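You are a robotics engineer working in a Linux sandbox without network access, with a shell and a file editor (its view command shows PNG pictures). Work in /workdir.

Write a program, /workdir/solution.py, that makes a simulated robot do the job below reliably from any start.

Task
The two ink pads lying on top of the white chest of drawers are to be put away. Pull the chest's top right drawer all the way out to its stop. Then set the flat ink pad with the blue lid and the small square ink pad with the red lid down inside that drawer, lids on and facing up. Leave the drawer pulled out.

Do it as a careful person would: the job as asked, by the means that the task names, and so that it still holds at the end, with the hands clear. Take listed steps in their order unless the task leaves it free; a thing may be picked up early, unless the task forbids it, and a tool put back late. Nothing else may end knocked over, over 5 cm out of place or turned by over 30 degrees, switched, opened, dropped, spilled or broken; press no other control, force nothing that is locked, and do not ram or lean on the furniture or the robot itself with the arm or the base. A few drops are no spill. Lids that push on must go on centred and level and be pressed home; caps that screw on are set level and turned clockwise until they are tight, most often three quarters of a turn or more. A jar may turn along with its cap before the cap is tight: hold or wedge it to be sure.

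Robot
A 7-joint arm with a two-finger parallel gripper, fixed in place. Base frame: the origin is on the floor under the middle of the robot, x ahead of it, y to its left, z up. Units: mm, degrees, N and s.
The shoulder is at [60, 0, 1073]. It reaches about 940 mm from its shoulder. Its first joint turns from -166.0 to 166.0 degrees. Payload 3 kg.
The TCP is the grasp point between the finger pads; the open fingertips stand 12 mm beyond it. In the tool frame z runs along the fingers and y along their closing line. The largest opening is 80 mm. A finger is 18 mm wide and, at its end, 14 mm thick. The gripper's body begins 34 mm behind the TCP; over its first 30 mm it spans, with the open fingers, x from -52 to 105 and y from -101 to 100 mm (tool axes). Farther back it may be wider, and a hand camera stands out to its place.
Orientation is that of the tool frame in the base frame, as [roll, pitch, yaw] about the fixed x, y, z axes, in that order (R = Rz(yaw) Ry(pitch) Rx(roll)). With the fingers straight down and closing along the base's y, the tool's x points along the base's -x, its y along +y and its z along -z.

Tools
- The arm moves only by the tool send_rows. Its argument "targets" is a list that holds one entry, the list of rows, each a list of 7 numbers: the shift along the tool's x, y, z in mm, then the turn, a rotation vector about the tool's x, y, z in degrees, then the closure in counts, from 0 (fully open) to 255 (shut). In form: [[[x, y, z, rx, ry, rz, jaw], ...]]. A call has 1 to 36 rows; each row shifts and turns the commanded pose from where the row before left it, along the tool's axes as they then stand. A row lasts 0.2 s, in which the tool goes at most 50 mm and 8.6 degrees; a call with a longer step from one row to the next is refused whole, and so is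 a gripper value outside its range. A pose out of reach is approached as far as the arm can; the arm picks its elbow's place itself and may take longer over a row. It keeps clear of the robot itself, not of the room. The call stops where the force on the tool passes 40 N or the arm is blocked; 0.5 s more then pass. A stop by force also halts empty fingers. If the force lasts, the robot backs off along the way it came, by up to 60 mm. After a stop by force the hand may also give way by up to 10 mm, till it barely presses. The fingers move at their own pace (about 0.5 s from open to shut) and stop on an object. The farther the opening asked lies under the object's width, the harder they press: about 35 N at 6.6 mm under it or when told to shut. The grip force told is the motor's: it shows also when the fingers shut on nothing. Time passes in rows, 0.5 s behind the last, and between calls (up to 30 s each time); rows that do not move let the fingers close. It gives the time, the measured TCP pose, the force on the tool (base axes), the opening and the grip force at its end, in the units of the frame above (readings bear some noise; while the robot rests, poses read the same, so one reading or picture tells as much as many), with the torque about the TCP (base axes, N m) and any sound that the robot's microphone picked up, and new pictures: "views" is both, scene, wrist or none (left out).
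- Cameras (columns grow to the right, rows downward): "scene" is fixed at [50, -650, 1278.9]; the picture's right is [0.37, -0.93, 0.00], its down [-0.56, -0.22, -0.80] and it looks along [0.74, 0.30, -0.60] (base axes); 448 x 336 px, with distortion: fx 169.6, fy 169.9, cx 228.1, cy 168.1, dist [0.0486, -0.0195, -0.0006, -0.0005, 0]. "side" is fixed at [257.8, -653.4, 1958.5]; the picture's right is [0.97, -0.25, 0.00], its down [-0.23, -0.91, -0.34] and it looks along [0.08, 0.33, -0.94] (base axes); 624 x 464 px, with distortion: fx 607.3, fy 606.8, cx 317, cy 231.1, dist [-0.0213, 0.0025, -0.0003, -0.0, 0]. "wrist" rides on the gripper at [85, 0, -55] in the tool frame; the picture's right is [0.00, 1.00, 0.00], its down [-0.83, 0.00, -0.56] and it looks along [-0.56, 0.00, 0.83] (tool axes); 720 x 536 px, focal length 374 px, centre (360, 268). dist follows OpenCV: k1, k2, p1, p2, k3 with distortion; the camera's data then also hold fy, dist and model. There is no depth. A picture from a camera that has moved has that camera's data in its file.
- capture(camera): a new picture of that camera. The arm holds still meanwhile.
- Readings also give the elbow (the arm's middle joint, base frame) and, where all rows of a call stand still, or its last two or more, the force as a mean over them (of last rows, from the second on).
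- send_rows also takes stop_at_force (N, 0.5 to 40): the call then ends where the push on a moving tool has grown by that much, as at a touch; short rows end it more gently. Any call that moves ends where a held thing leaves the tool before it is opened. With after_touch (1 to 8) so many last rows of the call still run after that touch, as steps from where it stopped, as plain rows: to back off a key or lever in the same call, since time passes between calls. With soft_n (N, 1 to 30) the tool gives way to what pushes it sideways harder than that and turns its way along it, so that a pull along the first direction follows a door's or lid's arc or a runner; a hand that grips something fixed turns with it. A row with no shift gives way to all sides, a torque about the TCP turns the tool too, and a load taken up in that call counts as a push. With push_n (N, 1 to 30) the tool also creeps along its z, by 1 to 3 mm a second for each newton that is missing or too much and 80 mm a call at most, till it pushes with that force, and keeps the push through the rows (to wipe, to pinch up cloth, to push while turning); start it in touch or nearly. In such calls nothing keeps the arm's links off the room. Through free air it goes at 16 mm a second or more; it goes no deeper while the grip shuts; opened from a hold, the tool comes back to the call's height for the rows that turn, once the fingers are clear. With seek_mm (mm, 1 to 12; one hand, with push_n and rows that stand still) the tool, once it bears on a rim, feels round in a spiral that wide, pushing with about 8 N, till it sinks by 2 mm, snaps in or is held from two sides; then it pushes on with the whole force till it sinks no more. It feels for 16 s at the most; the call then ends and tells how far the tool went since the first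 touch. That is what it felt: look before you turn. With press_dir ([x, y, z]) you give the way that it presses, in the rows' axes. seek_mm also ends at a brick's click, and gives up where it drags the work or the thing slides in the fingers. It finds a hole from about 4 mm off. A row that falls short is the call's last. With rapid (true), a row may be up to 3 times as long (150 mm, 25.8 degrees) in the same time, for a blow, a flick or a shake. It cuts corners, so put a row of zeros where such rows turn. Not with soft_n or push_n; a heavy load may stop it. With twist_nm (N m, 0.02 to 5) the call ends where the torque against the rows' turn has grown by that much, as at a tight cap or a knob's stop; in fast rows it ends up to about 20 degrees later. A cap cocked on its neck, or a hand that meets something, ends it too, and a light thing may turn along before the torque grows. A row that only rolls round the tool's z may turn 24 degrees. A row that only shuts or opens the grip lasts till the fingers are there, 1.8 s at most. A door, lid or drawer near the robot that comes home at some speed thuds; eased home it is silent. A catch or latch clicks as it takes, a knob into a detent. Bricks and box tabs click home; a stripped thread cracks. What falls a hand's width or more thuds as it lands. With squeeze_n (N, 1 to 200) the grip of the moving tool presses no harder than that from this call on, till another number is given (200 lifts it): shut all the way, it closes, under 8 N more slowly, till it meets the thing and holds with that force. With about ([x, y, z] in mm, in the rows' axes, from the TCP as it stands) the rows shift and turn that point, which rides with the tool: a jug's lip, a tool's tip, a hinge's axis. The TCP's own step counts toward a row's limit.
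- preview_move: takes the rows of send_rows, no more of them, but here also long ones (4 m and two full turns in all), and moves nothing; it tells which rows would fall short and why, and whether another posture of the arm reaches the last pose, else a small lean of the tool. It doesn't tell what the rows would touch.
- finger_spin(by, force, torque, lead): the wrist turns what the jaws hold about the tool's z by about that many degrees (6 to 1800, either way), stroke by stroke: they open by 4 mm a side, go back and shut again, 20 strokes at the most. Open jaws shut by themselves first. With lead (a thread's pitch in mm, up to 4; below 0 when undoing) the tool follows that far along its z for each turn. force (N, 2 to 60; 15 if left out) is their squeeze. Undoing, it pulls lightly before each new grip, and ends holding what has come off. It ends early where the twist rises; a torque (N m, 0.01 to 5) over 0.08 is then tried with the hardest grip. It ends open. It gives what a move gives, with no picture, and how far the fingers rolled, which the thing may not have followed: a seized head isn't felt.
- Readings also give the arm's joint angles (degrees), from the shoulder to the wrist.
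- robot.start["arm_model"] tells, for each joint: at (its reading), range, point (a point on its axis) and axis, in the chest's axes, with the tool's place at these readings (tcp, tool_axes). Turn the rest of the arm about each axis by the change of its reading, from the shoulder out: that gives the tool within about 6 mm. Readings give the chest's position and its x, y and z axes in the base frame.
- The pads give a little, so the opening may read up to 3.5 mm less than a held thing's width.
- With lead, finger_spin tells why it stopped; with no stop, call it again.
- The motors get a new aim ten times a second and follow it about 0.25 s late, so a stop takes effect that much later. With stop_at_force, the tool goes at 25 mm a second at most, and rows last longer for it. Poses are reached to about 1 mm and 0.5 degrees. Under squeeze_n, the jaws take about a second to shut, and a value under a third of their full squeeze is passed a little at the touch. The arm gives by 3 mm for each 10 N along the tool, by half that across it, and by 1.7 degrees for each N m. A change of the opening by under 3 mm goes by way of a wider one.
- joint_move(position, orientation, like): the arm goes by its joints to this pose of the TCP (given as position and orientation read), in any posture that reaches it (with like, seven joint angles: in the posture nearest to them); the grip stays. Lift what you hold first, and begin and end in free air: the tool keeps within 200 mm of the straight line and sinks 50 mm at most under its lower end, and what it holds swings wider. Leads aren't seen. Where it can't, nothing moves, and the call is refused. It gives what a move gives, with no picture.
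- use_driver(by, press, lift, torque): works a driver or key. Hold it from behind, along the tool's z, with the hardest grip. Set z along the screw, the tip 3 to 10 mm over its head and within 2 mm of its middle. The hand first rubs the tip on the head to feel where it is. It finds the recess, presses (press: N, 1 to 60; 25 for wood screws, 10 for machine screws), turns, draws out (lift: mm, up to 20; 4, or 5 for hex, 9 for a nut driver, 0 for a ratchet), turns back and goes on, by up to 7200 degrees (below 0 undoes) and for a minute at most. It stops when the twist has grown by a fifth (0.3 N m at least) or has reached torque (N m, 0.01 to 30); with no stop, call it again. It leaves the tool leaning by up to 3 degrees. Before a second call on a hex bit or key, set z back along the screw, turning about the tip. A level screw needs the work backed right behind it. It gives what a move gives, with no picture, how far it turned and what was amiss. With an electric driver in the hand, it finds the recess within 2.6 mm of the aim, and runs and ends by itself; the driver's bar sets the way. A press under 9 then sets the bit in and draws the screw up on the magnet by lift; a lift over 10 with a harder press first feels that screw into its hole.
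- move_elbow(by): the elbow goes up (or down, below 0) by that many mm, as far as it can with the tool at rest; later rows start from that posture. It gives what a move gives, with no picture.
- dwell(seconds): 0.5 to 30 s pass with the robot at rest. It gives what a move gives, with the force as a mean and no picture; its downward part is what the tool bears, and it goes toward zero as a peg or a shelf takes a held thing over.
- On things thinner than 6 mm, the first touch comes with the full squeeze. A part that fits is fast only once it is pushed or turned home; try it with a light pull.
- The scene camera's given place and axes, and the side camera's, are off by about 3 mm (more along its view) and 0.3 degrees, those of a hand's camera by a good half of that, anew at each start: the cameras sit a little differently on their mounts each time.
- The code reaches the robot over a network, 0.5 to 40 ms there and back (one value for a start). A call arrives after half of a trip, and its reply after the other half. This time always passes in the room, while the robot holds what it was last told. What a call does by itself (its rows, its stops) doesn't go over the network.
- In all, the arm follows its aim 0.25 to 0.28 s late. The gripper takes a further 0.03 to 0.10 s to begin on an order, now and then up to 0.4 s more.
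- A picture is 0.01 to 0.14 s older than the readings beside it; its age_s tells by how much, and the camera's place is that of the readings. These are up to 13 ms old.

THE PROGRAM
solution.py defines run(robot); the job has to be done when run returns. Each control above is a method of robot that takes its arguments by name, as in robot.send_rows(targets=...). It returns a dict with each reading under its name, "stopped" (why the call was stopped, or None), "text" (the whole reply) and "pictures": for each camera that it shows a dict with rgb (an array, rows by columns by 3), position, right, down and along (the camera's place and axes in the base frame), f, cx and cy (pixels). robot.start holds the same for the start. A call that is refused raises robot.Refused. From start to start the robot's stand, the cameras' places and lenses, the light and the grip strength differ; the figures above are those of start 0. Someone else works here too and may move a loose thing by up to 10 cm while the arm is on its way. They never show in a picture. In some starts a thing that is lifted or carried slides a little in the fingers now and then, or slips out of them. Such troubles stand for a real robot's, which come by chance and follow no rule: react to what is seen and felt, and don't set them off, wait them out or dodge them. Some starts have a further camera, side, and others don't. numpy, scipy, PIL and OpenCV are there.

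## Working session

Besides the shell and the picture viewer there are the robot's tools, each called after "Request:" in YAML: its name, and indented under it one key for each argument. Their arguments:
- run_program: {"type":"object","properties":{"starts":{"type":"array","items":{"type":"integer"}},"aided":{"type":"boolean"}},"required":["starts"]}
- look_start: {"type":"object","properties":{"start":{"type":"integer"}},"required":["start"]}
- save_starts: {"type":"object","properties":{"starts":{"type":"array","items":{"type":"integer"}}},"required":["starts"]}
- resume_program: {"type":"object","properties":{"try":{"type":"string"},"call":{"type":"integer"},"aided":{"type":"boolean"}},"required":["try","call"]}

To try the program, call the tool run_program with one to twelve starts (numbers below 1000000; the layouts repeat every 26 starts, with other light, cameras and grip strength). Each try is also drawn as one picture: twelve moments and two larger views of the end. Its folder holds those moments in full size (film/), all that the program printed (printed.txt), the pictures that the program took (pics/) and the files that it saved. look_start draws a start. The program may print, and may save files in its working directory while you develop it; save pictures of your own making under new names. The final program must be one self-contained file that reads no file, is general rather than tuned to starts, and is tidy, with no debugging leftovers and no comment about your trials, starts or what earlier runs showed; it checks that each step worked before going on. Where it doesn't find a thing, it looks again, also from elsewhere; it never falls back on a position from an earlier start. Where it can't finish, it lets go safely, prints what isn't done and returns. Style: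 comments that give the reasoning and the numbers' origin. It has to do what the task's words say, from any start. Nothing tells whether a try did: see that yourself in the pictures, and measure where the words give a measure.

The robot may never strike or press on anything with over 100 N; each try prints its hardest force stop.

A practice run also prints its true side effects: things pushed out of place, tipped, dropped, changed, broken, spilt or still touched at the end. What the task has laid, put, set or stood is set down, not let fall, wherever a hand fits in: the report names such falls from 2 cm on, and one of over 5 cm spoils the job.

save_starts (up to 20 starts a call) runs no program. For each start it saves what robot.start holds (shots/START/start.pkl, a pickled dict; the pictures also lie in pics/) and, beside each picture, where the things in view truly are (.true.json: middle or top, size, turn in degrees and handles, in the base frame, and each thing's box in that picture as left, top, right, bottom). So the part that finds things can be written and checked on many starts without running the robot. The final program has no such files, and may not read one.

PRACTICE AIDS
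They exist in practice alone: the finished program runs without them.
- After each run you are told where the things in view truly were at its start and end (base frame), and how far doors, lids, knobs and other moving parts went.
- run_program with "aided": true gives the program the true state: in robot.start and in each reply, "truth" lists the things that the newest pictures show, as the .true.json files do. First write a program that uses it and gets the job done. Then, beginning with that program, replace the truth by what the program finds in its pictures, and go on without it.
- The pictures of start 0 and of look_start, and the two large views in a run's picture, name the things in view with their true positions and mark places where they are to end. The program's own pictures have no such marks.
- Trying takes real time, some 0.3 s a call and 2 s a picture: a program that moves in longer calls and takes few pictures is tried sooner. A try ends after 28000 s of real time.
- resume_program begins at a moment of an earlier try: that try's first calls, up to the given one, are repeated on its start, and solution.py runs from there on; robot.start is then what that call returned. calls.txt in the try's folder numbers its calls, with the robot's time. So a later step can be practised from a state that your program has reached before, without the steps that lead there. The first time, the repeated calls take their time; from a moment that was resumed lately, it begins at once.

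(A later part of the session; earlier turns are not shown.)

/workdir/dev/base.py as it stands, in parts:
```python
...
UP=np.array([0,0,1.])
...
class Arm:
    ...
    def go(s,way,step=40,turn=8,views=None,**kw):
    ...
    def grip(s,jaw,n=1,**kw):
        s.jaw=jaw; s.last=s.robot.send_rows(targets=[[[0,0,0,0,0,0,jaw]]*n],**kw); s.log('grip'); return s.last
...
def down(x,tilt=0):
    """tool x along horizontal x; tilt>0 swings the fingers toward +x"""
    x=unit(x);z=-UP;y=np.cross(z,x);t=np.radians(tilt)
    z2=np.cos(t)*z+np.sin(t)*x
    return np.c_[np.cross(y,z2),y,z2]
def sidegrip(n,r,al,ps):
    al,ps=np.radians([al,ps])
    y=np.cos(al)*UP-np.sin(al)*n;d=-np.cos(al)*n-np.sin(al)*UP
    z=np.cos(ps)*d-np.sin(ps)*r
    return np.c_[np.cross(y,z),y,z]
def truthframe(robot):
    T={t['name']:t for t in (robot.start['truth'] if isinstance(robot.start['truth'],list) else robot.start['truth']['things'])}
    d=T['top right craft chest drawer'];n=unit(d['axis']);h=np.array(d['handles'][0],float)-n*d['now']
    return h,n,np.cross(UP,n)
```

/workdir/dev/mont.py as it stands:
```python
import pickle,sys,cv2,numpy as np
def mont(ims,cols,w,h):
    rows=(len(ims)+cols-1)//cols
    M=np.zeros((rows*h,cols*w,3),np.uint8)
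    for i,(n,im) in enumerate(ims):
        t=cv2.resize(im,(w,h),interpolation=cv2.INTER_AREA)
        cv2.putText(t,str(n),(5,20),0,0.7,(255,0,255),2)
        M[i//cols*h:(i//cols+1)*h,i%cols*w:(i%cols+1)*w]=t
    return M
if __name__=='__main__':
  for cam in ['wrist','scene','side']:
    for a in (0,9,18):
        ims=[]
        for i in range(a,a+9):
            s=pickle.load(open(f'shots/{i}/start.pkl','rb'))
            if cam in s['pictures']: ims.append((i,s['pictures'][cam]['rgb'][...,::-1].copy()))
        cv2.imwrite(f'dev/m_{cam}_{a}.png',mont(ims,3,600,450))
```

```bash
cd /workdir; ls runs/003_start2 runs/003_start2/pics; cat runs/003_start2/calls.txt | cut -c1-200; grep -v truth runs/003_start2/printed.txt | tail -n +2| cut -c1-250 | head -30
cat > dev/show.py <<'E'
import sys,cv2,os
sys.path.insert(0,'/workdir/dev')
from mont import mont
# show.py out cols width files...
out,cols,w=sys.argv[1],int(sys.argv[2]),int(sys.argv[3])
ims=[(os.path.basename(os.path.dirname(os.path.dirname(f)))[:3]+':'+os.path.basename(f)[:-4],cv2.imread(f)) for f in sys.argv[4:]]
cv2.imwrite(out,mont(ims,cols,w,int(w*536/720)))
E
python3 dev/show.py dev/v.png 3 660 runs/003_start2/pics/00[1-9]*wrist.png runs/003_start2/pics/*side.png
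```

```text
runs/003_start2:
calls.txt
film
film.png
pics
printed.txt
solution.py

runs/003_start2/pics:
000_scene.json
000_scene.png
000_side.json
000_side.png
000_wrist.json
000_wrist.png
001_scene.json
001_scene.png
001_wrist.json
001_wrist.png
002_wrist.json
002_wrist.png
003_wrist.json
003_wrist.png
004_wrist.json
004_wrist.png
005_wrist.json
005_wrist.png
009_scene.json
009_scene.png
009_wrist.json
009_wrist.png
010_scene.json
010_scene.png
010_wrist.json
010_wrist.png
011_side.json
011_side.png
1 2.0 s send_rows
2 3.1 s send_rows
3 5.1 s send_rows
4 6.5 s send_rows
5 7.9 s send_rows
6 9.3 s send_rows
7 9.3 s preview_move
8 12.5 s send_rows
9 14.8 s send_rows
10 14.9 s capture
go [ 0.   0.3 -0.5] t 2.0 p [489.0, 66.3, 1199.5] F [-0.1, -0.5, -0.6] T [0.03, -0.03, 0.0] op 80.0 0.0 q [-9.2, -23.7, 14.9, 123.3, 5.9, 79.8, 3.5] 
time: 2.0
position: [489.0, 66.3, 1199.5]
orientation: [-179.8, -0.1, 179.9]
force: [-0.1, -0.5, -0.6]
torque: [0.03, -0.03, 0.0]
opening: 80.0
finger_force: 0.0
joint angles: [-9.2, -23.7, 14.9, 123.3, 5.9, 79.8, 3.5]
elbow: [14.3, 29.5, 1395.8]
joints allow a turn about the tool's z of: [170.0, -220.0]
chest position: [-0.1, 0.0, 1073.1]
chest axes: [[1.0, 0.0, 0.0], [0.0, 1.0, 0.0], [0.0, 0.0, 1.0]]
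go [0.8 0.3 0.1] t 3.1 p [519.8, 116.3, 1200.1] F [-0.4, 0.9, -0.4] T [-0.01, 0.02, 0.0] op 80.0 0.1 q [-7.8, -6.5, 19.3, 104.3, 5.1, 96.4, 10.6] 
go [-1.8 -1.1  2.6] t 5.1 p [517.2, -85.1, 1102.6] F [0.6, 0.8, 0.7] T [-0.01, 0.0, 0.03] op 80.0 0.1 q [-16.1, -15.7, 5.1, 131.0, 1.6, 64.5, -11.5] 
go [ 0.  -0.2 -1.8] t 6.5 p [519.0, -84.2, 948.2] F [-0.1, 0.1, 0.1] T [0.01, 0.03, -0.03] op 80.0 0.1 q [-15.6, -3.0, 5.2, 142.2, 0.5, 40.8, -10.9] 
go [ 0.8  0.3 -1.6] t 7.9 p [509.8, -83.7, 818.4] F [-0.2, 0.1, 1.0] T [-0.03, -0.02, -0.03] op 80.0 0.1 q [-15.9, 14.5, 5.4, 150.8, 3.7, 5.1, -14.7] 
go [-1.6  0.5  0.9] t 9.3 p [507.4, -83.5, 950.9] F [0.6, 0.1, 0.0] T [0.07, 0.03, -0.01] op 80.0 0.1 q [-14.9, -5.2, 4.3, 144.6, 0.9, 40.4, -11.2] 
go [-0.1 -0.5  0.5] t 12.5 p [528.9, -114.5, 900.5] F [0.5, -0.3, -0.5] T [0.01, -0.01, 0.0] op 80.0 0.0 q [-29.3, 15.0, -4.7, 146.8, 107.2, 75.3, -65.2] 
go [ 0.1  0.8 -0.4] t 14.8 p [567.0, -134.8, 765.9] F [-0.3, 0.2, -0.1] T [-0.03, -0.01, -0.04] op 80.0 0.1 q [-30.2, 42.3, -3.8, 128.5, 109.7, 79.6, -73.3] 
```

View /workdir/dev/v.png

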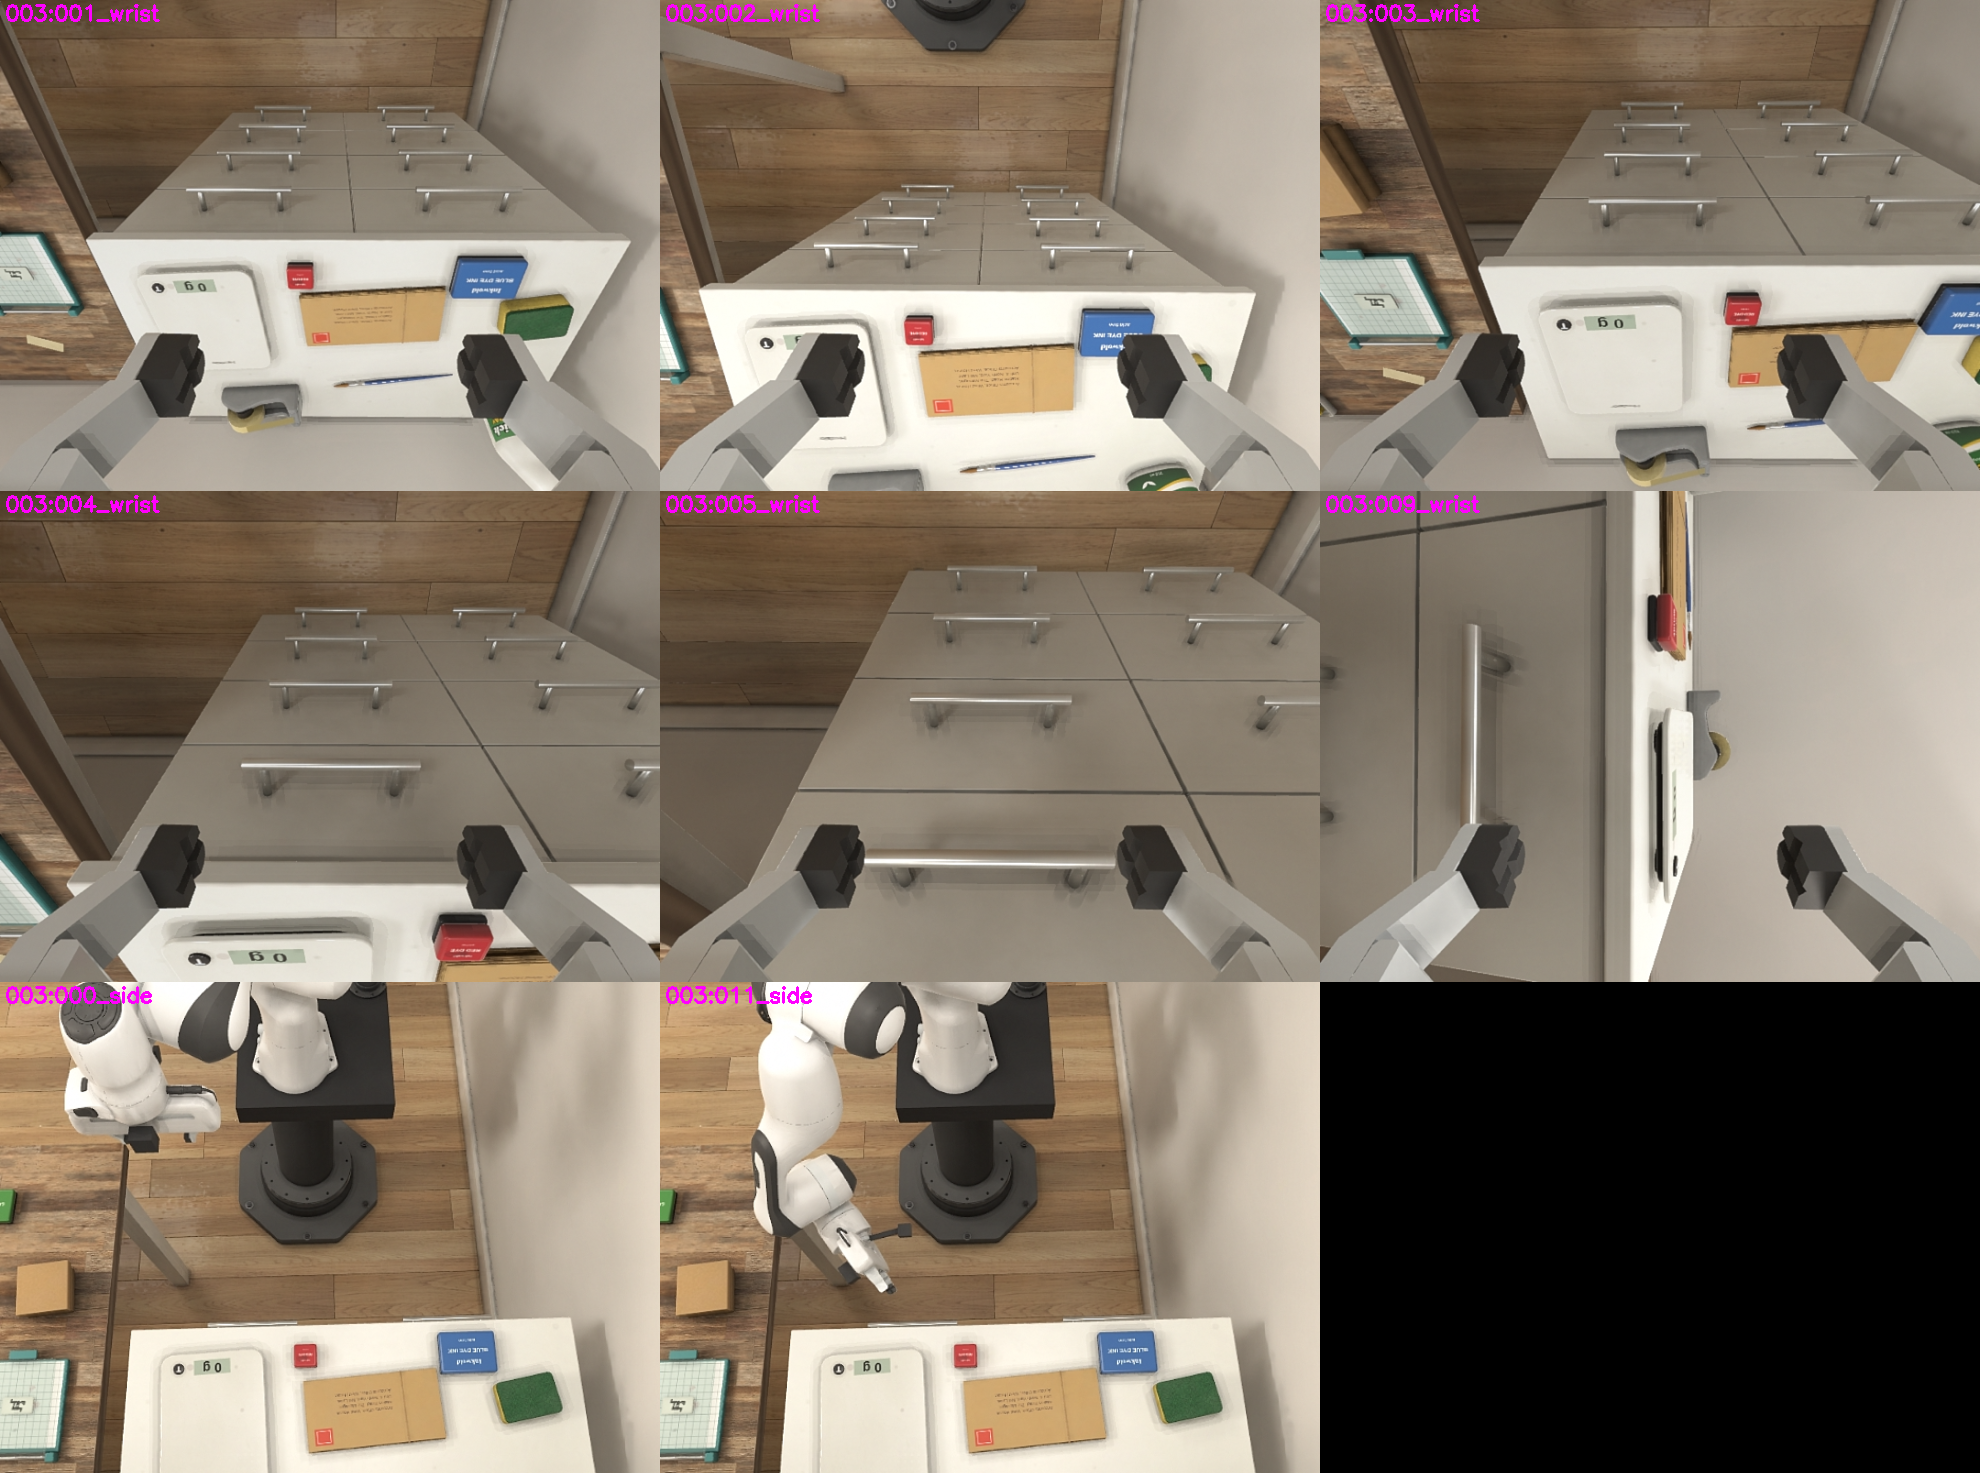

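```bash
cd /workdir; cat > dev/geo.py <<'E'
import numpy as np,json,cv2
def load(path):
    c=json.load(open(path[:-4]+'.json'))
    for k in ('position','right','down','along','dist'):
        if k in c: c[k]=np.array(c[k],float)
    c['rgb']=cv2.imread(path)[...,::-1].copy(); return c
def proj(c,P):
    d=np.asarray(P,float)-c['position'];z=d@c['along'];x=d@c['right']/z;y=d@c['down']/z
    if 'dist' in c:
        k1,k2,p1,p2,k3=c['dist'];r2=x*x+y*y;g=1+k1*r2+k2*r2**2+k3*r2**3
        x,y=x*g+2*p1*x*y+p2*(r2+2*x*x),y*g+p1*(r2+2*y*y)+2*p2*x*y
    return np.stack([c['cx']+c['f']*x,c['cy']+c.get('fy',c['f'])*y],-1)
def ortho(c,o,a,b,ar,br,res):
    A,B=np.meshgrid(np.arange(ar[0],ar[1],res),np.arange(br[0],br[1],res))
    uv=proj(c,o+A[...,None]*a+B[...,None]*b).astype(np.float32)
    return cv2.remap(c['rgb'],uv[...,0]-.5,uv[...,1]-.5,cv2.INTER_LINEAR)
def grid(im,ar,br,res,st):
    im=im[...,::-1].copy()
    for a in range(-(-ar[0]//st)*st,ar[1],st):
        x=int((a-ar[0])/res);cv2.line(im,(x,0),(x,8),(255,0,255),1);cv2.putText(im,str(a),(x-12,20),0,0.35,(255,0,255))
        for b in range(-(-br[0]//st)*st,br[1],st): cv2.circle(im,(x,int((b-br[0])/res)),1,(255,0,255),-1)
    for b in range(-(-br[0]//st)*st,br[1],st):
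        y=int((b-br[0])/res);cv2.putText(im,str(b),(2,y+4),0,0.35,(255,0,255))
    return im
E
python3 - <<'E'
import sys;sys.path.insert(0,'dev')
from geo import *
h=np.array([639,-84,0.]);n=np.array([-1,0,0.]);r=np.array([0,-1,0.]);U=np.array([0,0,1.])
c=load('runs/003_start2/pics/001_wrist.png')
a=grid(ortho(c,h+860*U,r,n,(-650,350),(-480,60),1),(-650,350),(-480,60),1,50)
c=load('runs/003_start2/pics/011_side.png')
b=grid(ortho(c,h+780*U,r,n,(-650,350),(-100,700),1),(-650,350),(-100,700),1,50)
cv2.imwrite('dev/v.png',np.vstack([a,b]))
# front plane from two views
for nn in (-30,-34,-38,-42):
    out=[]
    for f in ('004','005','009','010'):
        c=load(f'runs/003_start2/pics/{f}_wrist.png')
        im=ortho(c,h+nn*n,r,U,(-100,-60),(600,860),0.25).mean((1,2))
        z=600+0.25*np.arange(len(im)); k=(z>640)&(z<700)
        k2=(z>800)&(z<845)
        out.append((z[k][im[k].argmin()],z[k2][im[k2].argmin()]))
    print(nn,np.array(out).tolist())
E
```

```text
-30 [[673.5, 831.5], [667.25, 810.5], [676.5, 836.0], [670.25, 829.5]]
-34 [[668.0, 828.5], [664.25, 809.75], [672.5, 834.75], [667.75, 830.5]]
-38 [[662.25, 825.75], [661.25, 809.0], [668.25, 833.25], [665.5, 831.5]]
-42 [[656.75, 822.75], [658.25, 808.5], [664.0, 831.75], [663.25, 832.5]]
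```

View /workdir/dev/v.png

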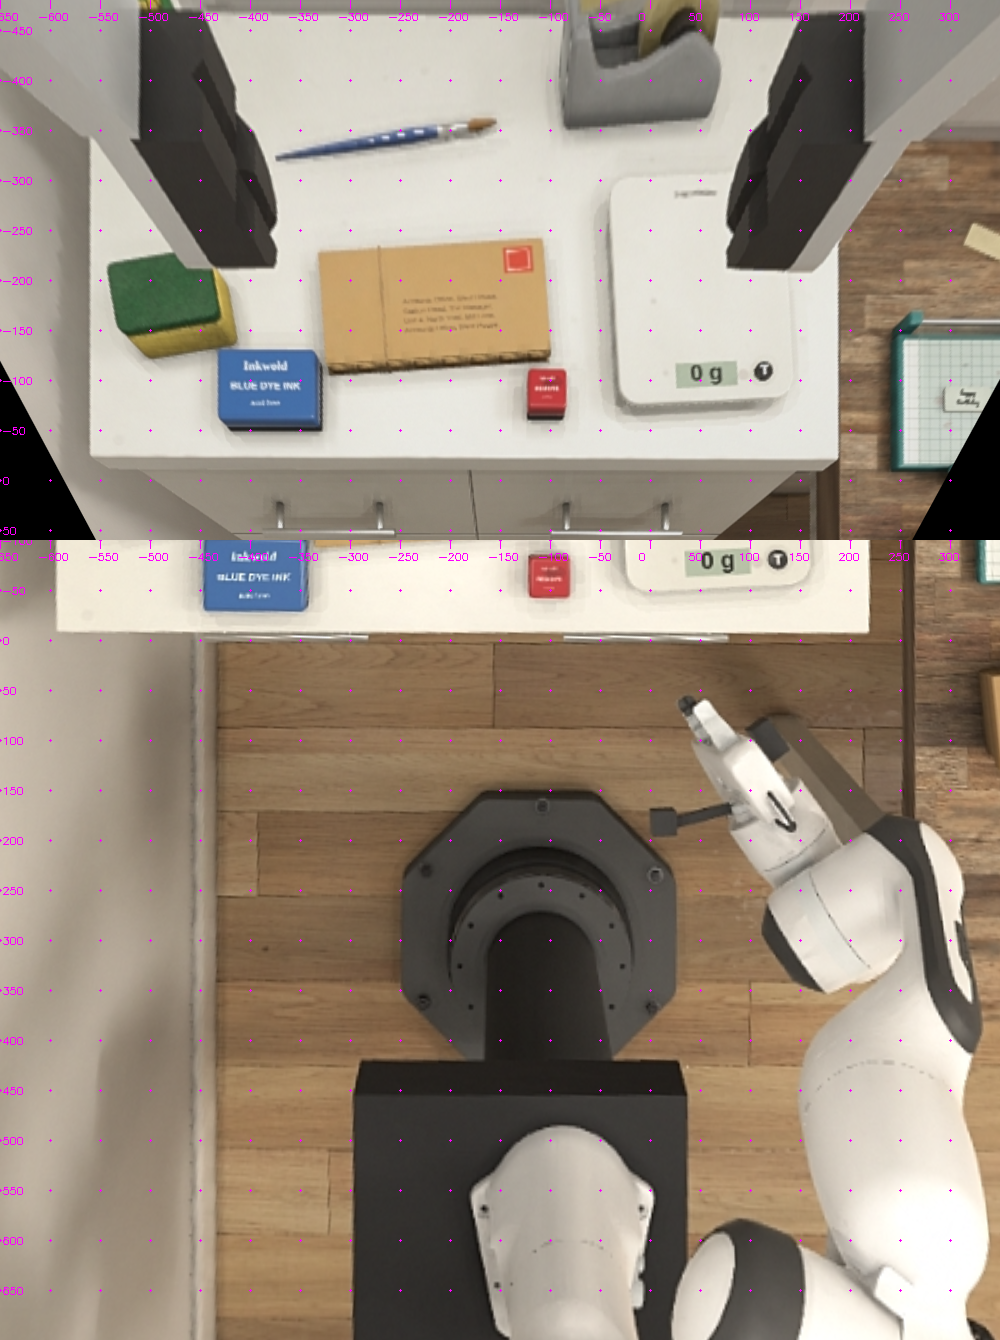

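```bash
cd /workdir; python3 - <<'E'
s=open('dev/base.py').read()
s=s.replace("y=np.cos(al)*UP-np.sin(al)*n;","y=(np.cos(al)*UP-np.sin(al)*n)*np.sign(ps);")
open('dev/base.py','w').write(s)
E
cat dev/base.py > solution.py; cat >> solution.py <<'E'
def run(robot):
    h,n,r=truthframe(robot); A=Arm(robot)
    W=lambda a,b,z: h+a*n+b*r+(z-h[2])*UP
    A.go([(W(150,-170,1200),down(n,0))],views='wrist')
    A.go([(W(120,0,950),down(n,0))],views='wrist')
    sg=1 if (np.array([60,0,0])-h)@r<0 else -1
    R=sidegrip(n,r,10,30*sg)
    rows=A.rows([(W(90,30*sg,900),R),(h-50*R[:,2],R),(h,R),(h+140*n,R),(h+140*n-35*R[:,2],R),(W(180,20*sg,950),R)],step=400,turn=40)
    print(robot.preview_move(targets=[rows])['text'])
    A.go([(W(90,30*sg,900),R),(h-50*R[:,2],R)],views='wrist',step=30)
    A.go([(h+2*R[:,2],R)],stop_at_force=10,views='wrist')
    A.grip(255,views='wrist')
    p=A.p
    for d in (10,40,140):
        A.go([(p+d*n,R)],stop_at_force=30)
    A.grip(0)
    A.go([(A.p-35*R[:,2],R),(W(180,20*sg,950),R),(W(150,0,1000),down(n))],step=30,views='wrist')
    A.jaw=255
    A.go([(W(55,0,900),down(n))],views='wrist')
    A.go([(W(55,0,825),down(n))],stop_at_force=8)
    A.go([(W(330,0,825),down(n))],stop_at_force=20)
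    A.grip(255,3)
    A.go([(A.p-10*n,None),(A.p-10*n+100*UP,None)],step=15)
    A.jaw=0
    A.go([(W(200,0,1050),down(n,15))],views='both')
    A.go([(W(140,0,950),down(n,0))],views='wrist')
    A.go([(W(-83,-374,1000),down(n,0))],views='wrist')
    A.go([(W(-83,-374,930),down(n,0))],views='wrist')
    A.go([(W(-83,-374,950),down(n,0)),(W(-81,-104,950),down(n,0))],views='wrist')
    robot.capture(camera='side')
E
```

```text
(no output)
```

Request:
run_program:
  starts: [2,7]
  aided: true

```text
start 2: the program ran to its end; ended at 53 s after 22 calls; force stops 0; side effects: none; picture: runs/004_start2/film.png
truly, at the start (base frame, mm): top right craft chest drawer middle [827.0, -84.0, 735.0], slid to 0.0 (shut 0.0, open 343.0); blue ink pad middle [723.0, 290.0, 867.0], turned -90.0 degrees; kitchen scale tare button middle [737.0, -190.0, 879.0], slid to -0.0 (shut 0.0, open 2.0); gift box lid middle [575.0, -460.0, 816.0], turned -84.0 degrees; red ink cube lid middle [720.0, 20.0, 874.0], turned -90.0 degrees; gift box middle [575.0, -460.0, 800.0], turned -84.0 degrees
truly, at the end (base frame, mm): top right craft chest drawer middle [484.0, -84.0, 735.0], slid to 343.0 (shut 0.0, open 343.0); blue ink pad middle [723.0, 290.0, 867.0], turned -90.0 degrees; top right craft chest drawer inside top [541.0, -84.0, 699.0], turned -90.0 degrees; red ink cube middle [720.0, 20.0, 867.0], turned -90.0 degrees; red ink cube lid middle [720.0, 20.0, 874.0], turned -90.0 degrees; bundle of envelopes middle [810.0, 130.0, 867.0], turned -86.0 degrees; kitchen scale middle [820.0, -130.0, 869.0], turned -87.0 degrees; kitchen scale tare button middle [737.0, -190.0, 879.0], slid to -0.0 (shut 0.0, open 2.0); brown ink pad lid middle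 [626.0, -22.0, 713.0], turned -90.0 degrees; brown ink pad middle [626.0, -22.0, 707.0], turned -90.0 degrees; blue ink pad lid middle [723.0, 290.0, 874.0], turned -90.0 degrees; purple ink pad lid middle [626.0, -144.0, 713.0], turned -87.0 degrees; pink ink pad lid middle [526.0, -22.0, 713.0], turned -87.0 degrees; purple ink pad middle [626.0, -144.0, 707.0], turned -87.0 degrees; art brush middle [980.0, 180.0, 865.0], turned -82.0 degrees; pink ink pad middle [526.0, -22.0, 707.0], turned -87.0 degrees
truly, parts that move: top right craft chest drawer slides from 0 (shut) to 343 (open) mm: 0 at the start, 0 to 343 on the way, 343 at the end; kitchen scale tare button slides from 0 (shut) to 2 (open) mm: -0 at the start, -0 to -0 on the way, -0 at the end; second right craft chest drawer slides from 0 (shut) to 343 (open) mm: 0 at the start, 0 to 0 on the way, 0 at the end; stamp press lid turns from 0 (shut) to 178 (open) degrees: -0 at the start, -0 to -0 on the way, -0 at the end; top left craft chest drawer slides from 0 (shut) to 343 (open) mm: 0 at the start, 0 to 0 on the way, 0 at the end; third right craft chest drawer slides from 0 (shut) to 343 (open) mm: 0 at the start, 0 to 0 on the way, 0 at the end; second left craft chest drawer slides from 0 (shut) to 343 (open) mm: 0 at the start, 0 to 0 on the way, 0 at the end
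.2, 4.4] T [-0.1, 0.03, 0.0] op 11.6 21.7 q [-25.3, 46.6, 2.8, 122.4, 124.5, 73.0, -76.8] 
go [4.2 0.2 0.1] t 13.3 p [632.5, -81.8, 751.0] F [9.7, -1.5, -0.7] T [-0.11, 0.15, 0.08] op 11.9 22.1 q [-25.6, 46.4, 2.7, 123.4, 124.3, 74.0, -77.7] 
go [-3.3  0.3  0. ] t 15.3 p [595.0, -81.7, 750.9] F [2.6, -1.2, -3.8] T [-0.13, -0.08, 0.02] op 11.9 22.1 q [-27.2, 44.4, 1.9, 129.3, 123.1, 76.8, -80.5] 
go [3.9 0.  0.1] t 19.7 p [502.2, -82.0, 751.0] F [4.6, 4.9, 5.8] T [-0.21, -0.09, -0.11] op 11.9 21.5 q [-31.3, 41.3, -1.7, 141.7, 117.1, 83.9, -87.2] 
grip t 21.3 p [502.1, -82.0, 750.9] F [0.3, 0.3, 0.3] T [-0.01, 0.02, 0.01] op 79.6 0.1 q [-31.3, 41.3, -1.7, 141.7, 117.1, 83.9, -87.2] 
go [-3.1 -4.  -2.8] t 26.2 p [485.9, -88.0, 997.2] F [-0.3, -0.5, -0.3] T [-0.02, 0.0, -0.02] op 79.6 0.0 q [-32.4, -14.3, 20.7, 145.3, 6.7, 48.6, -16.7] 
go [-1.4  2.4  0.1] t 27.6 p [582.6, -81.6, 900.1] F [0.2, -0.2, -0.1] T [-0.03, -0.03, -0.01] op 0.0 17.2 q [-30.8, 12.8, 21.7, 131.1, -7.7, 37.6, -3.3] 
go [ 1.5 -0.4  0.3] t 31.2 p [585.5, -84.4, 825.3] F [0.4, -0.3, 1.1] T [-0.03, 0.02, 0.02] op 0.0 17.1 q [-29.9, 23.4, 19.3, 130.5, -15.8, 28.0, 2.0] 
go [52.3 -2.7  2.6] t 41.4 p [361.3, -86.7, 827.6] F [2.2, 1.1, 2.1] T [0.02, 0.02, -0.03] op 0.0 17.5 q [-36.6, -3.3, 22.6, 171.5, 7.2, 10.9, -21.1] stopped in row 7: the force on the tool changed by as much as was asked; the commanded pose now lies on the row's line, as far along as the tool got
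grip t 42.5 p [361.1, -85.9, 827.2] F [2.1, 0.1, 0.6] T [-0.03, 0.04, 0.03] op 0.0 17.3 q [-37.0, -3.3, 23.0, 171.3, 5.6, 11.5, -19.7] 
go [-1.2  0.8 -2.5] t 44.7 p [369.9, -85.1, 924.7] F [-0.2, 0.2, -0.5] T [0.03, 0.0, 0.0] op 0.0 17.3 q [-30.7, -26.1, 18.7, 169.0, 13.5, 36.4, -24.8] 
go [-0.2 -2.2  2.4] t 46.1 p [438.8, -86.2, 1052.4] F [0.3, 0.0, -0.1] T [0.04, -0.02, 0.02] op 79.7 0.0 q [-35.6, -19.0, 22.7, 138.1, 3.5, 74.2, -16.5] 
go [ 2.8  1.3 -1.3] t 47.4 p [501.8, -82.7, 948.7] F [-0.2, -0.3, 0.0] T [-0.01, 0.03, 0.01] op 79.7 0.0 q [-34.5, -6.2, 24.1, 145.4, 4.2, 40.5, -13.7] 
go [-2.3 -1.5  1. ] t 50.1 p [719.7, 288.5, 1001.0] F [0.2, 0.7, 0.8] T [0.01, 0.0, 0.02] op 79.7 0.1 q [0.1, 38.9, 32.5, 78.3, -21.1, 68.9, 34.5] 
go [ 1.   0.  -2.2] t 51.1 p [723.0, 290.0, 927.8] F [0.1, -0.4, 0.1] T [-0.04, 0.03, -0.01] op 79.7 0.0 q [1.6, 43.6, 29.7, 81.2, -23.4, 61.3, 35.9] 
go [-2.   5.1  0.6] t 53.3 p [718.0, 25.1, 950.6] F [-0.2, 1.2, -0.2] T [-0.06, -0.01, -0.01] op 79.7 0.1 q [-24.8, 29.8, 30.9, 100.1, -17.7, 55.0, 12.9]

start 7: the program ran to its end; ended at 51 s after 22 calls; force stops 0; side effects: none; picture: runs/004_start7/film.png
truly, at the start (base frame, mm): top right craft chest drawer middle [609.0, 632.0, 735.0], slid to 0.0 (shut 0.0, open 343.0); blue ink pad middle [270.0, 822.0, 867.0], turned -45.0 degrees; red ink cube middle [460.0, 629.0, 867.0], turned -45.0 degrees; red ink cube lid middle [460.0, 629.0, 874.0], turned -45.0 degrees; kitchen scale tare button middle [620.0, 493.0, 879.0], slid to -0.0 (shut 0.0, open 2.0); kitchen scale middle [636.0, 594.0, 869.0], turned -42.0 degrees
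truly, at the end (base frame, mm): top right craft chest drawer middle [366.0, 389.0, 735.0], slid to 343.0 (shut 0.0, open 343.0); blue ink pad middle [270.0, 822.0, 867.0], turned -45.0 degrees; red ink cube middle [460.0, 629.0, 867.0], turned -45.0 degrees; blue ink pad lid middle [270.0, 822.0, 874.0], turned -45.0 degrees; bundle of envelopes middle [445.0, 771.0, 867.0], turned -41.0 degrees; sponge middle [262.0, 940.0, 876.0]; red ink cube lid middle [460.0, 629.0, 874.0], turned -45.0 degrees; top left craft chest drawer middle [349.0, 892.0, 735.0], slid to 0.0 (shut 0.0, open 343.0); art brush middle [530.0, 926.0, 865.0], turned -37.0 degrees; spray bottle middle [396.0, 1103.0, 995.0], turned -25.0 degrees; brown ink pad lid middle [423.0, 533.0, 713.0], turned -45.0 degrees; brown ink pad middle [423.0, 533.0, 707.0], turned -45.0 degrees; kitchen scale middle [636.0, 594.0, 869.0], turned -42.0 degrees; pink ink pad lid middle [352.0, 462.0, 713.0], turned -42.0 degrees; kitchen scale tare button middle [620.0, 493.0, 879.0], slid to -0.0 (shut 0.0, open 2.0)
truly, parts that move: top right craft chest drawer slides from 0 (shut) to 343 (open) mm: 0 at the start, 0 to 343 on the way, 343 at the end; kitchen scale tare button slides from 0 (shut) to 2 (open) mm: -0 at the start, -0 to -0 on the way, -0 at the end; second right craft chest drawer slides from 0 (shut) to 343 (open) mm: 0 at the start, 0 to 0 on the way, 0 at the end; top left craft chest drawer slides from 0 (shut) to 343 (open) mm: 0 at the start, 0 to 0 on the way, 0 at the end; third right craft chest drawer slides from 0 (shut) to 343 (open) mm: 0 at the start, 0 to 0 on the way, 0 at the end; stamp press lid turns from 0 (shut) to 178 (open) degrees: -0 at the start, -0 to -0 on the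 way, -0 at the end
750.4] F [-0.2, 0.0, 2.3] T [-0.02, -0.03, 0.01] op 11.9 37.4 q [70.2, 51.7, -9.4, 110.7, -126.0, 64.3, 74.9] 
go [3.5 3.4 0.1] t 12.8 p [475.4, 494.6, 750.5] F [7.2, 6.9, 0.4] T [-0.11, 0.04, 0.0] op 11.9 37.3 q [70.5, 51.3, -9.3, 111.7, -126.1, 64.8, 75.3] 
go [-2.1 -2.1  0. ] t 14.7 p [448.6, 467.9, 750.4] F [4.4, 1.2, -0.9] T [-0.02, -0.05, 0.04] op 11.7 36.7 q [72.2, 48.5, -8.9, 118.7, -125.8, 68.0, 78.2] 
go [-0.1 -0.2  0.1] t 19.1 p [379.9, 399.1, 750.5] F [3.3, 1.5, -0.1] T [-0.04, -0.02, 0.08] op 11.7 36.8 q [77.2, 43.2, -7.4, 134.4, -122.9, 75.5, 85.4] 
grip t 20.6 p [378.1, 398.4, 750.4] F [-0.1, -0.7, -0.2] T [-0.02, 0.0, 0.0] op 79.9 0.0 q [77.5, 43.4, -7.3, 134.5, -122.6, 76.2, 85.6] 
go [0.1 0.7 0. ] t 25.6 p [370.0, 393.6, 1000.0] F [-0.8, 0.4, -0.4] T [0.01, 0.02, 0.02] op 79.9 0.0 q [69.9, -2.8, -18.2, 132.9, -0.6, 50.0, 7.6] 
go [-0.5  1.1 -0.2] t 26.9 p [436.6, 461.2, 899.8] F [0.7, 0.2, 0.5] T [-0.03, 0.01, 0.01] op 0.0 28.6 q [71.3, 22.5, -21.2, 117.1, 11.6, 42.4, -1.9] 
go [-0.2 -0.3 -0.6] t 30.5 p [436.9, 459.8, 824.4] F [-0.3, 0.5, 0.1] T [0.02, 0.0, -0.02] op 0.0 28.2 q [68.1, 30.8, -17.2, 117.0, 15.4, 34.2, -5.0] 
go [38.2 34.8  1.4] t 40.6 p [280.9, 300.5, 826.4] F [3.1, 1.5, -1.2] T [-0.01, 0.03, 0.09] op 0.0 28.7 q [77.4, 4.4, -22.2, 160.9, 5.8, 14.6, 4.6] stopped in row 7: the force on the tool changed by as much as was asked; the commanded pose now lies on the row's line, as far along as the tool got
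grip t 41.7 p [280.9, 300.5, 826.4] F [1.4, 0.6, 1.2] T [-0.01, -0.03, 0.01] op 0.0 28.9 q [77.4, 4.4, -22.2, 160.9, 5.8, 14.7, 4.6] 
go [-1.1  0.6 -1.2] t 43.9 p [286.9, 308.2, 925.2] F [0.2, -0.9, 1.0] T [0.0, 0.02, -0.02] op 0.0 28.6 q [73.6, -14.4, -21.4, 158.5, -9.5, 35.0, 15.5] 
go [-1.6  0.3 -0.5] t 45.2 p [333.0, 357.9, 1049.5] F [-0.9, 0.0, 0.2] T [0.0, 0.0, 0.0] op 80.2 0.0 q [74.0, -7.2, -21.4, 127.3, -0.4, 74.2, 8.1] 
go [ 0.2 -2.8  1.2] t 46.4 p [377.2, 397.2, 951.2] F [-1.0, 0.0, 0.1] T [0.07, -0.05, -0.04] op 80.2 0.0 q [72.1, 3.5, -20.7, 133.9, 1.6, 43.3, 5.3] 
go [ 15.4 -57.8  -7.5] t 49.5 p [285.6, 764.3, 992.5] F [1.7, -0.1, 0.3] T [0.02, -0.04, 0.0] op 80.2 0.0 q [76.6, 65.5, -11.1, 26.8, 10.1, 87.9, 26.4] 
go [ 14.2 -57.4  60.5] t 50.3 p [284.4, 764.7, 990.5] F [0.8, 0.3, 0.0] T [0.02, 0.01, 0.03] op 80.2 0.1 q [75.0, 63.0, -4.4, 31.2, 3.9, 85.6, 27.6] 
go [-175.6  136.    39.8] t 51.0 p [284.1, 765.8, 989.8] F [-0.1, -0.2, 0.8] T [-0.03, -0.01, 0.04] op 80.2 0.0 q [74.7, 65.0, -3.7, 27.8, 3.4, 87.0, 27.8]
```

```bash
cd /workdir; ls runs/004_start2/pics | grep png | tr '\n' ' '; P=runs/004_start2/pics; python3 dev/show.py dev/v.png 3 640 $P/00[67]_wrist.png $P/01[2-9]_wrist.png $P/02*_wrist.png $P/02*side.png;  python3 - <<'E'
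import json
print(open('/workdir/runs/004_start2/printed.txt').read()[:1300])
E
```

```text
000_scene.png 000_side.png 000_wrist.png 001_wrist.png 002_wrist.png 004_wrist.png 006_wrist.png 007_wrist.png 014_wrist.png 015_wrist.png 022_scene.png 022_wrist.png 023_wrist.png 024_wrist.png 025_wrist.png 027_wrist.png 028_side.png go [-1.  -0.1 -0.3] t 2.2 p [488.0, 85.9, 1199.7] F [0.1, -0.5, -0.6] T [0.04, -0.01, 0.0] op 80.0 0.0 q [-8.4, -23.5, 16.4, 123.0, 6.4, 79.8, 5.6] 
go [ 2.1  1.1 -0.4] t 4.4 p [521.1, -82.9, 949.6] F [-0.4, 0.9, 0.0] T [-0.01, 0.01, 0.0] op 80.0 0.1 q [-15.9, -2.9, 5.7, 141.9, 0.6, 41.0, -10.6] 
every row is in reach
go [0.8 0.3 1.5] t 8.6 p [597.2, -108.7, 760.0] F [0.9, 0.2, 0.6] T [0.01, 0.0, 0.06] op 80.0 0.1 q [-28.3, 43.7, 0.1, 128.0, 119.8, 77.2, -77.9] 
go [-2.2  0.8 -0.9] t 11.2 p [638.5, -82.2, 749.8] F [-0.4, 0.0, 0.1] T [0.01, 0.01, -0.02] op 80.0 0.1 q [-25.4, 47.0, 2.9, 122.3, 124.4, 73.5, -76.9] 
grip t 12.4 p [638.3, -82.0, 750.9] F [-1.6, 0.2, 4.4] T [-0.1, 0.03, 0.0] op 11.6 21.7 q [-25.3, 46.6, 2.8, 122.4, 124.5, 73.0, -76.8] 
go [4.2 0.2 0.1] t 13.3 p [632.5, -81.8, 751.0] F [9.7, -1.5, -0.7] T [-0.11, 0.15, 0.08] op 11.9 22.1 q [-25.6, 46.4, 2.7, 123.4, 124.3, 74.0, -77.7] 
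go [-3.3  0.3  0. ] t 15.3 p [595.0, -81.7, 750.9] F [2.6, -1.2, -3.8] T [-0.13, -0.08, 0.02] op 11.9 22.1 q [-27.2, 44.4, 1.9, 129.3, 123.1, 76.8, -80.5] 
go [3.9 0.  0.1] t 19.7 p [502.2, -82.0, 751.0] F [4.6, 4.9, 5.8] T [-0.21, -0.09, -0.11] op 11.9 21.5 q [-31.3, 41.3, -1.7, 141.7, 117.1, 83.9, -87.2] 
grip t 21.3 p [502.1, -82.0, 750.9] F [0.3, 0.3, 0.3] T [-0.01, 0.02, 0.01] op 79.
```

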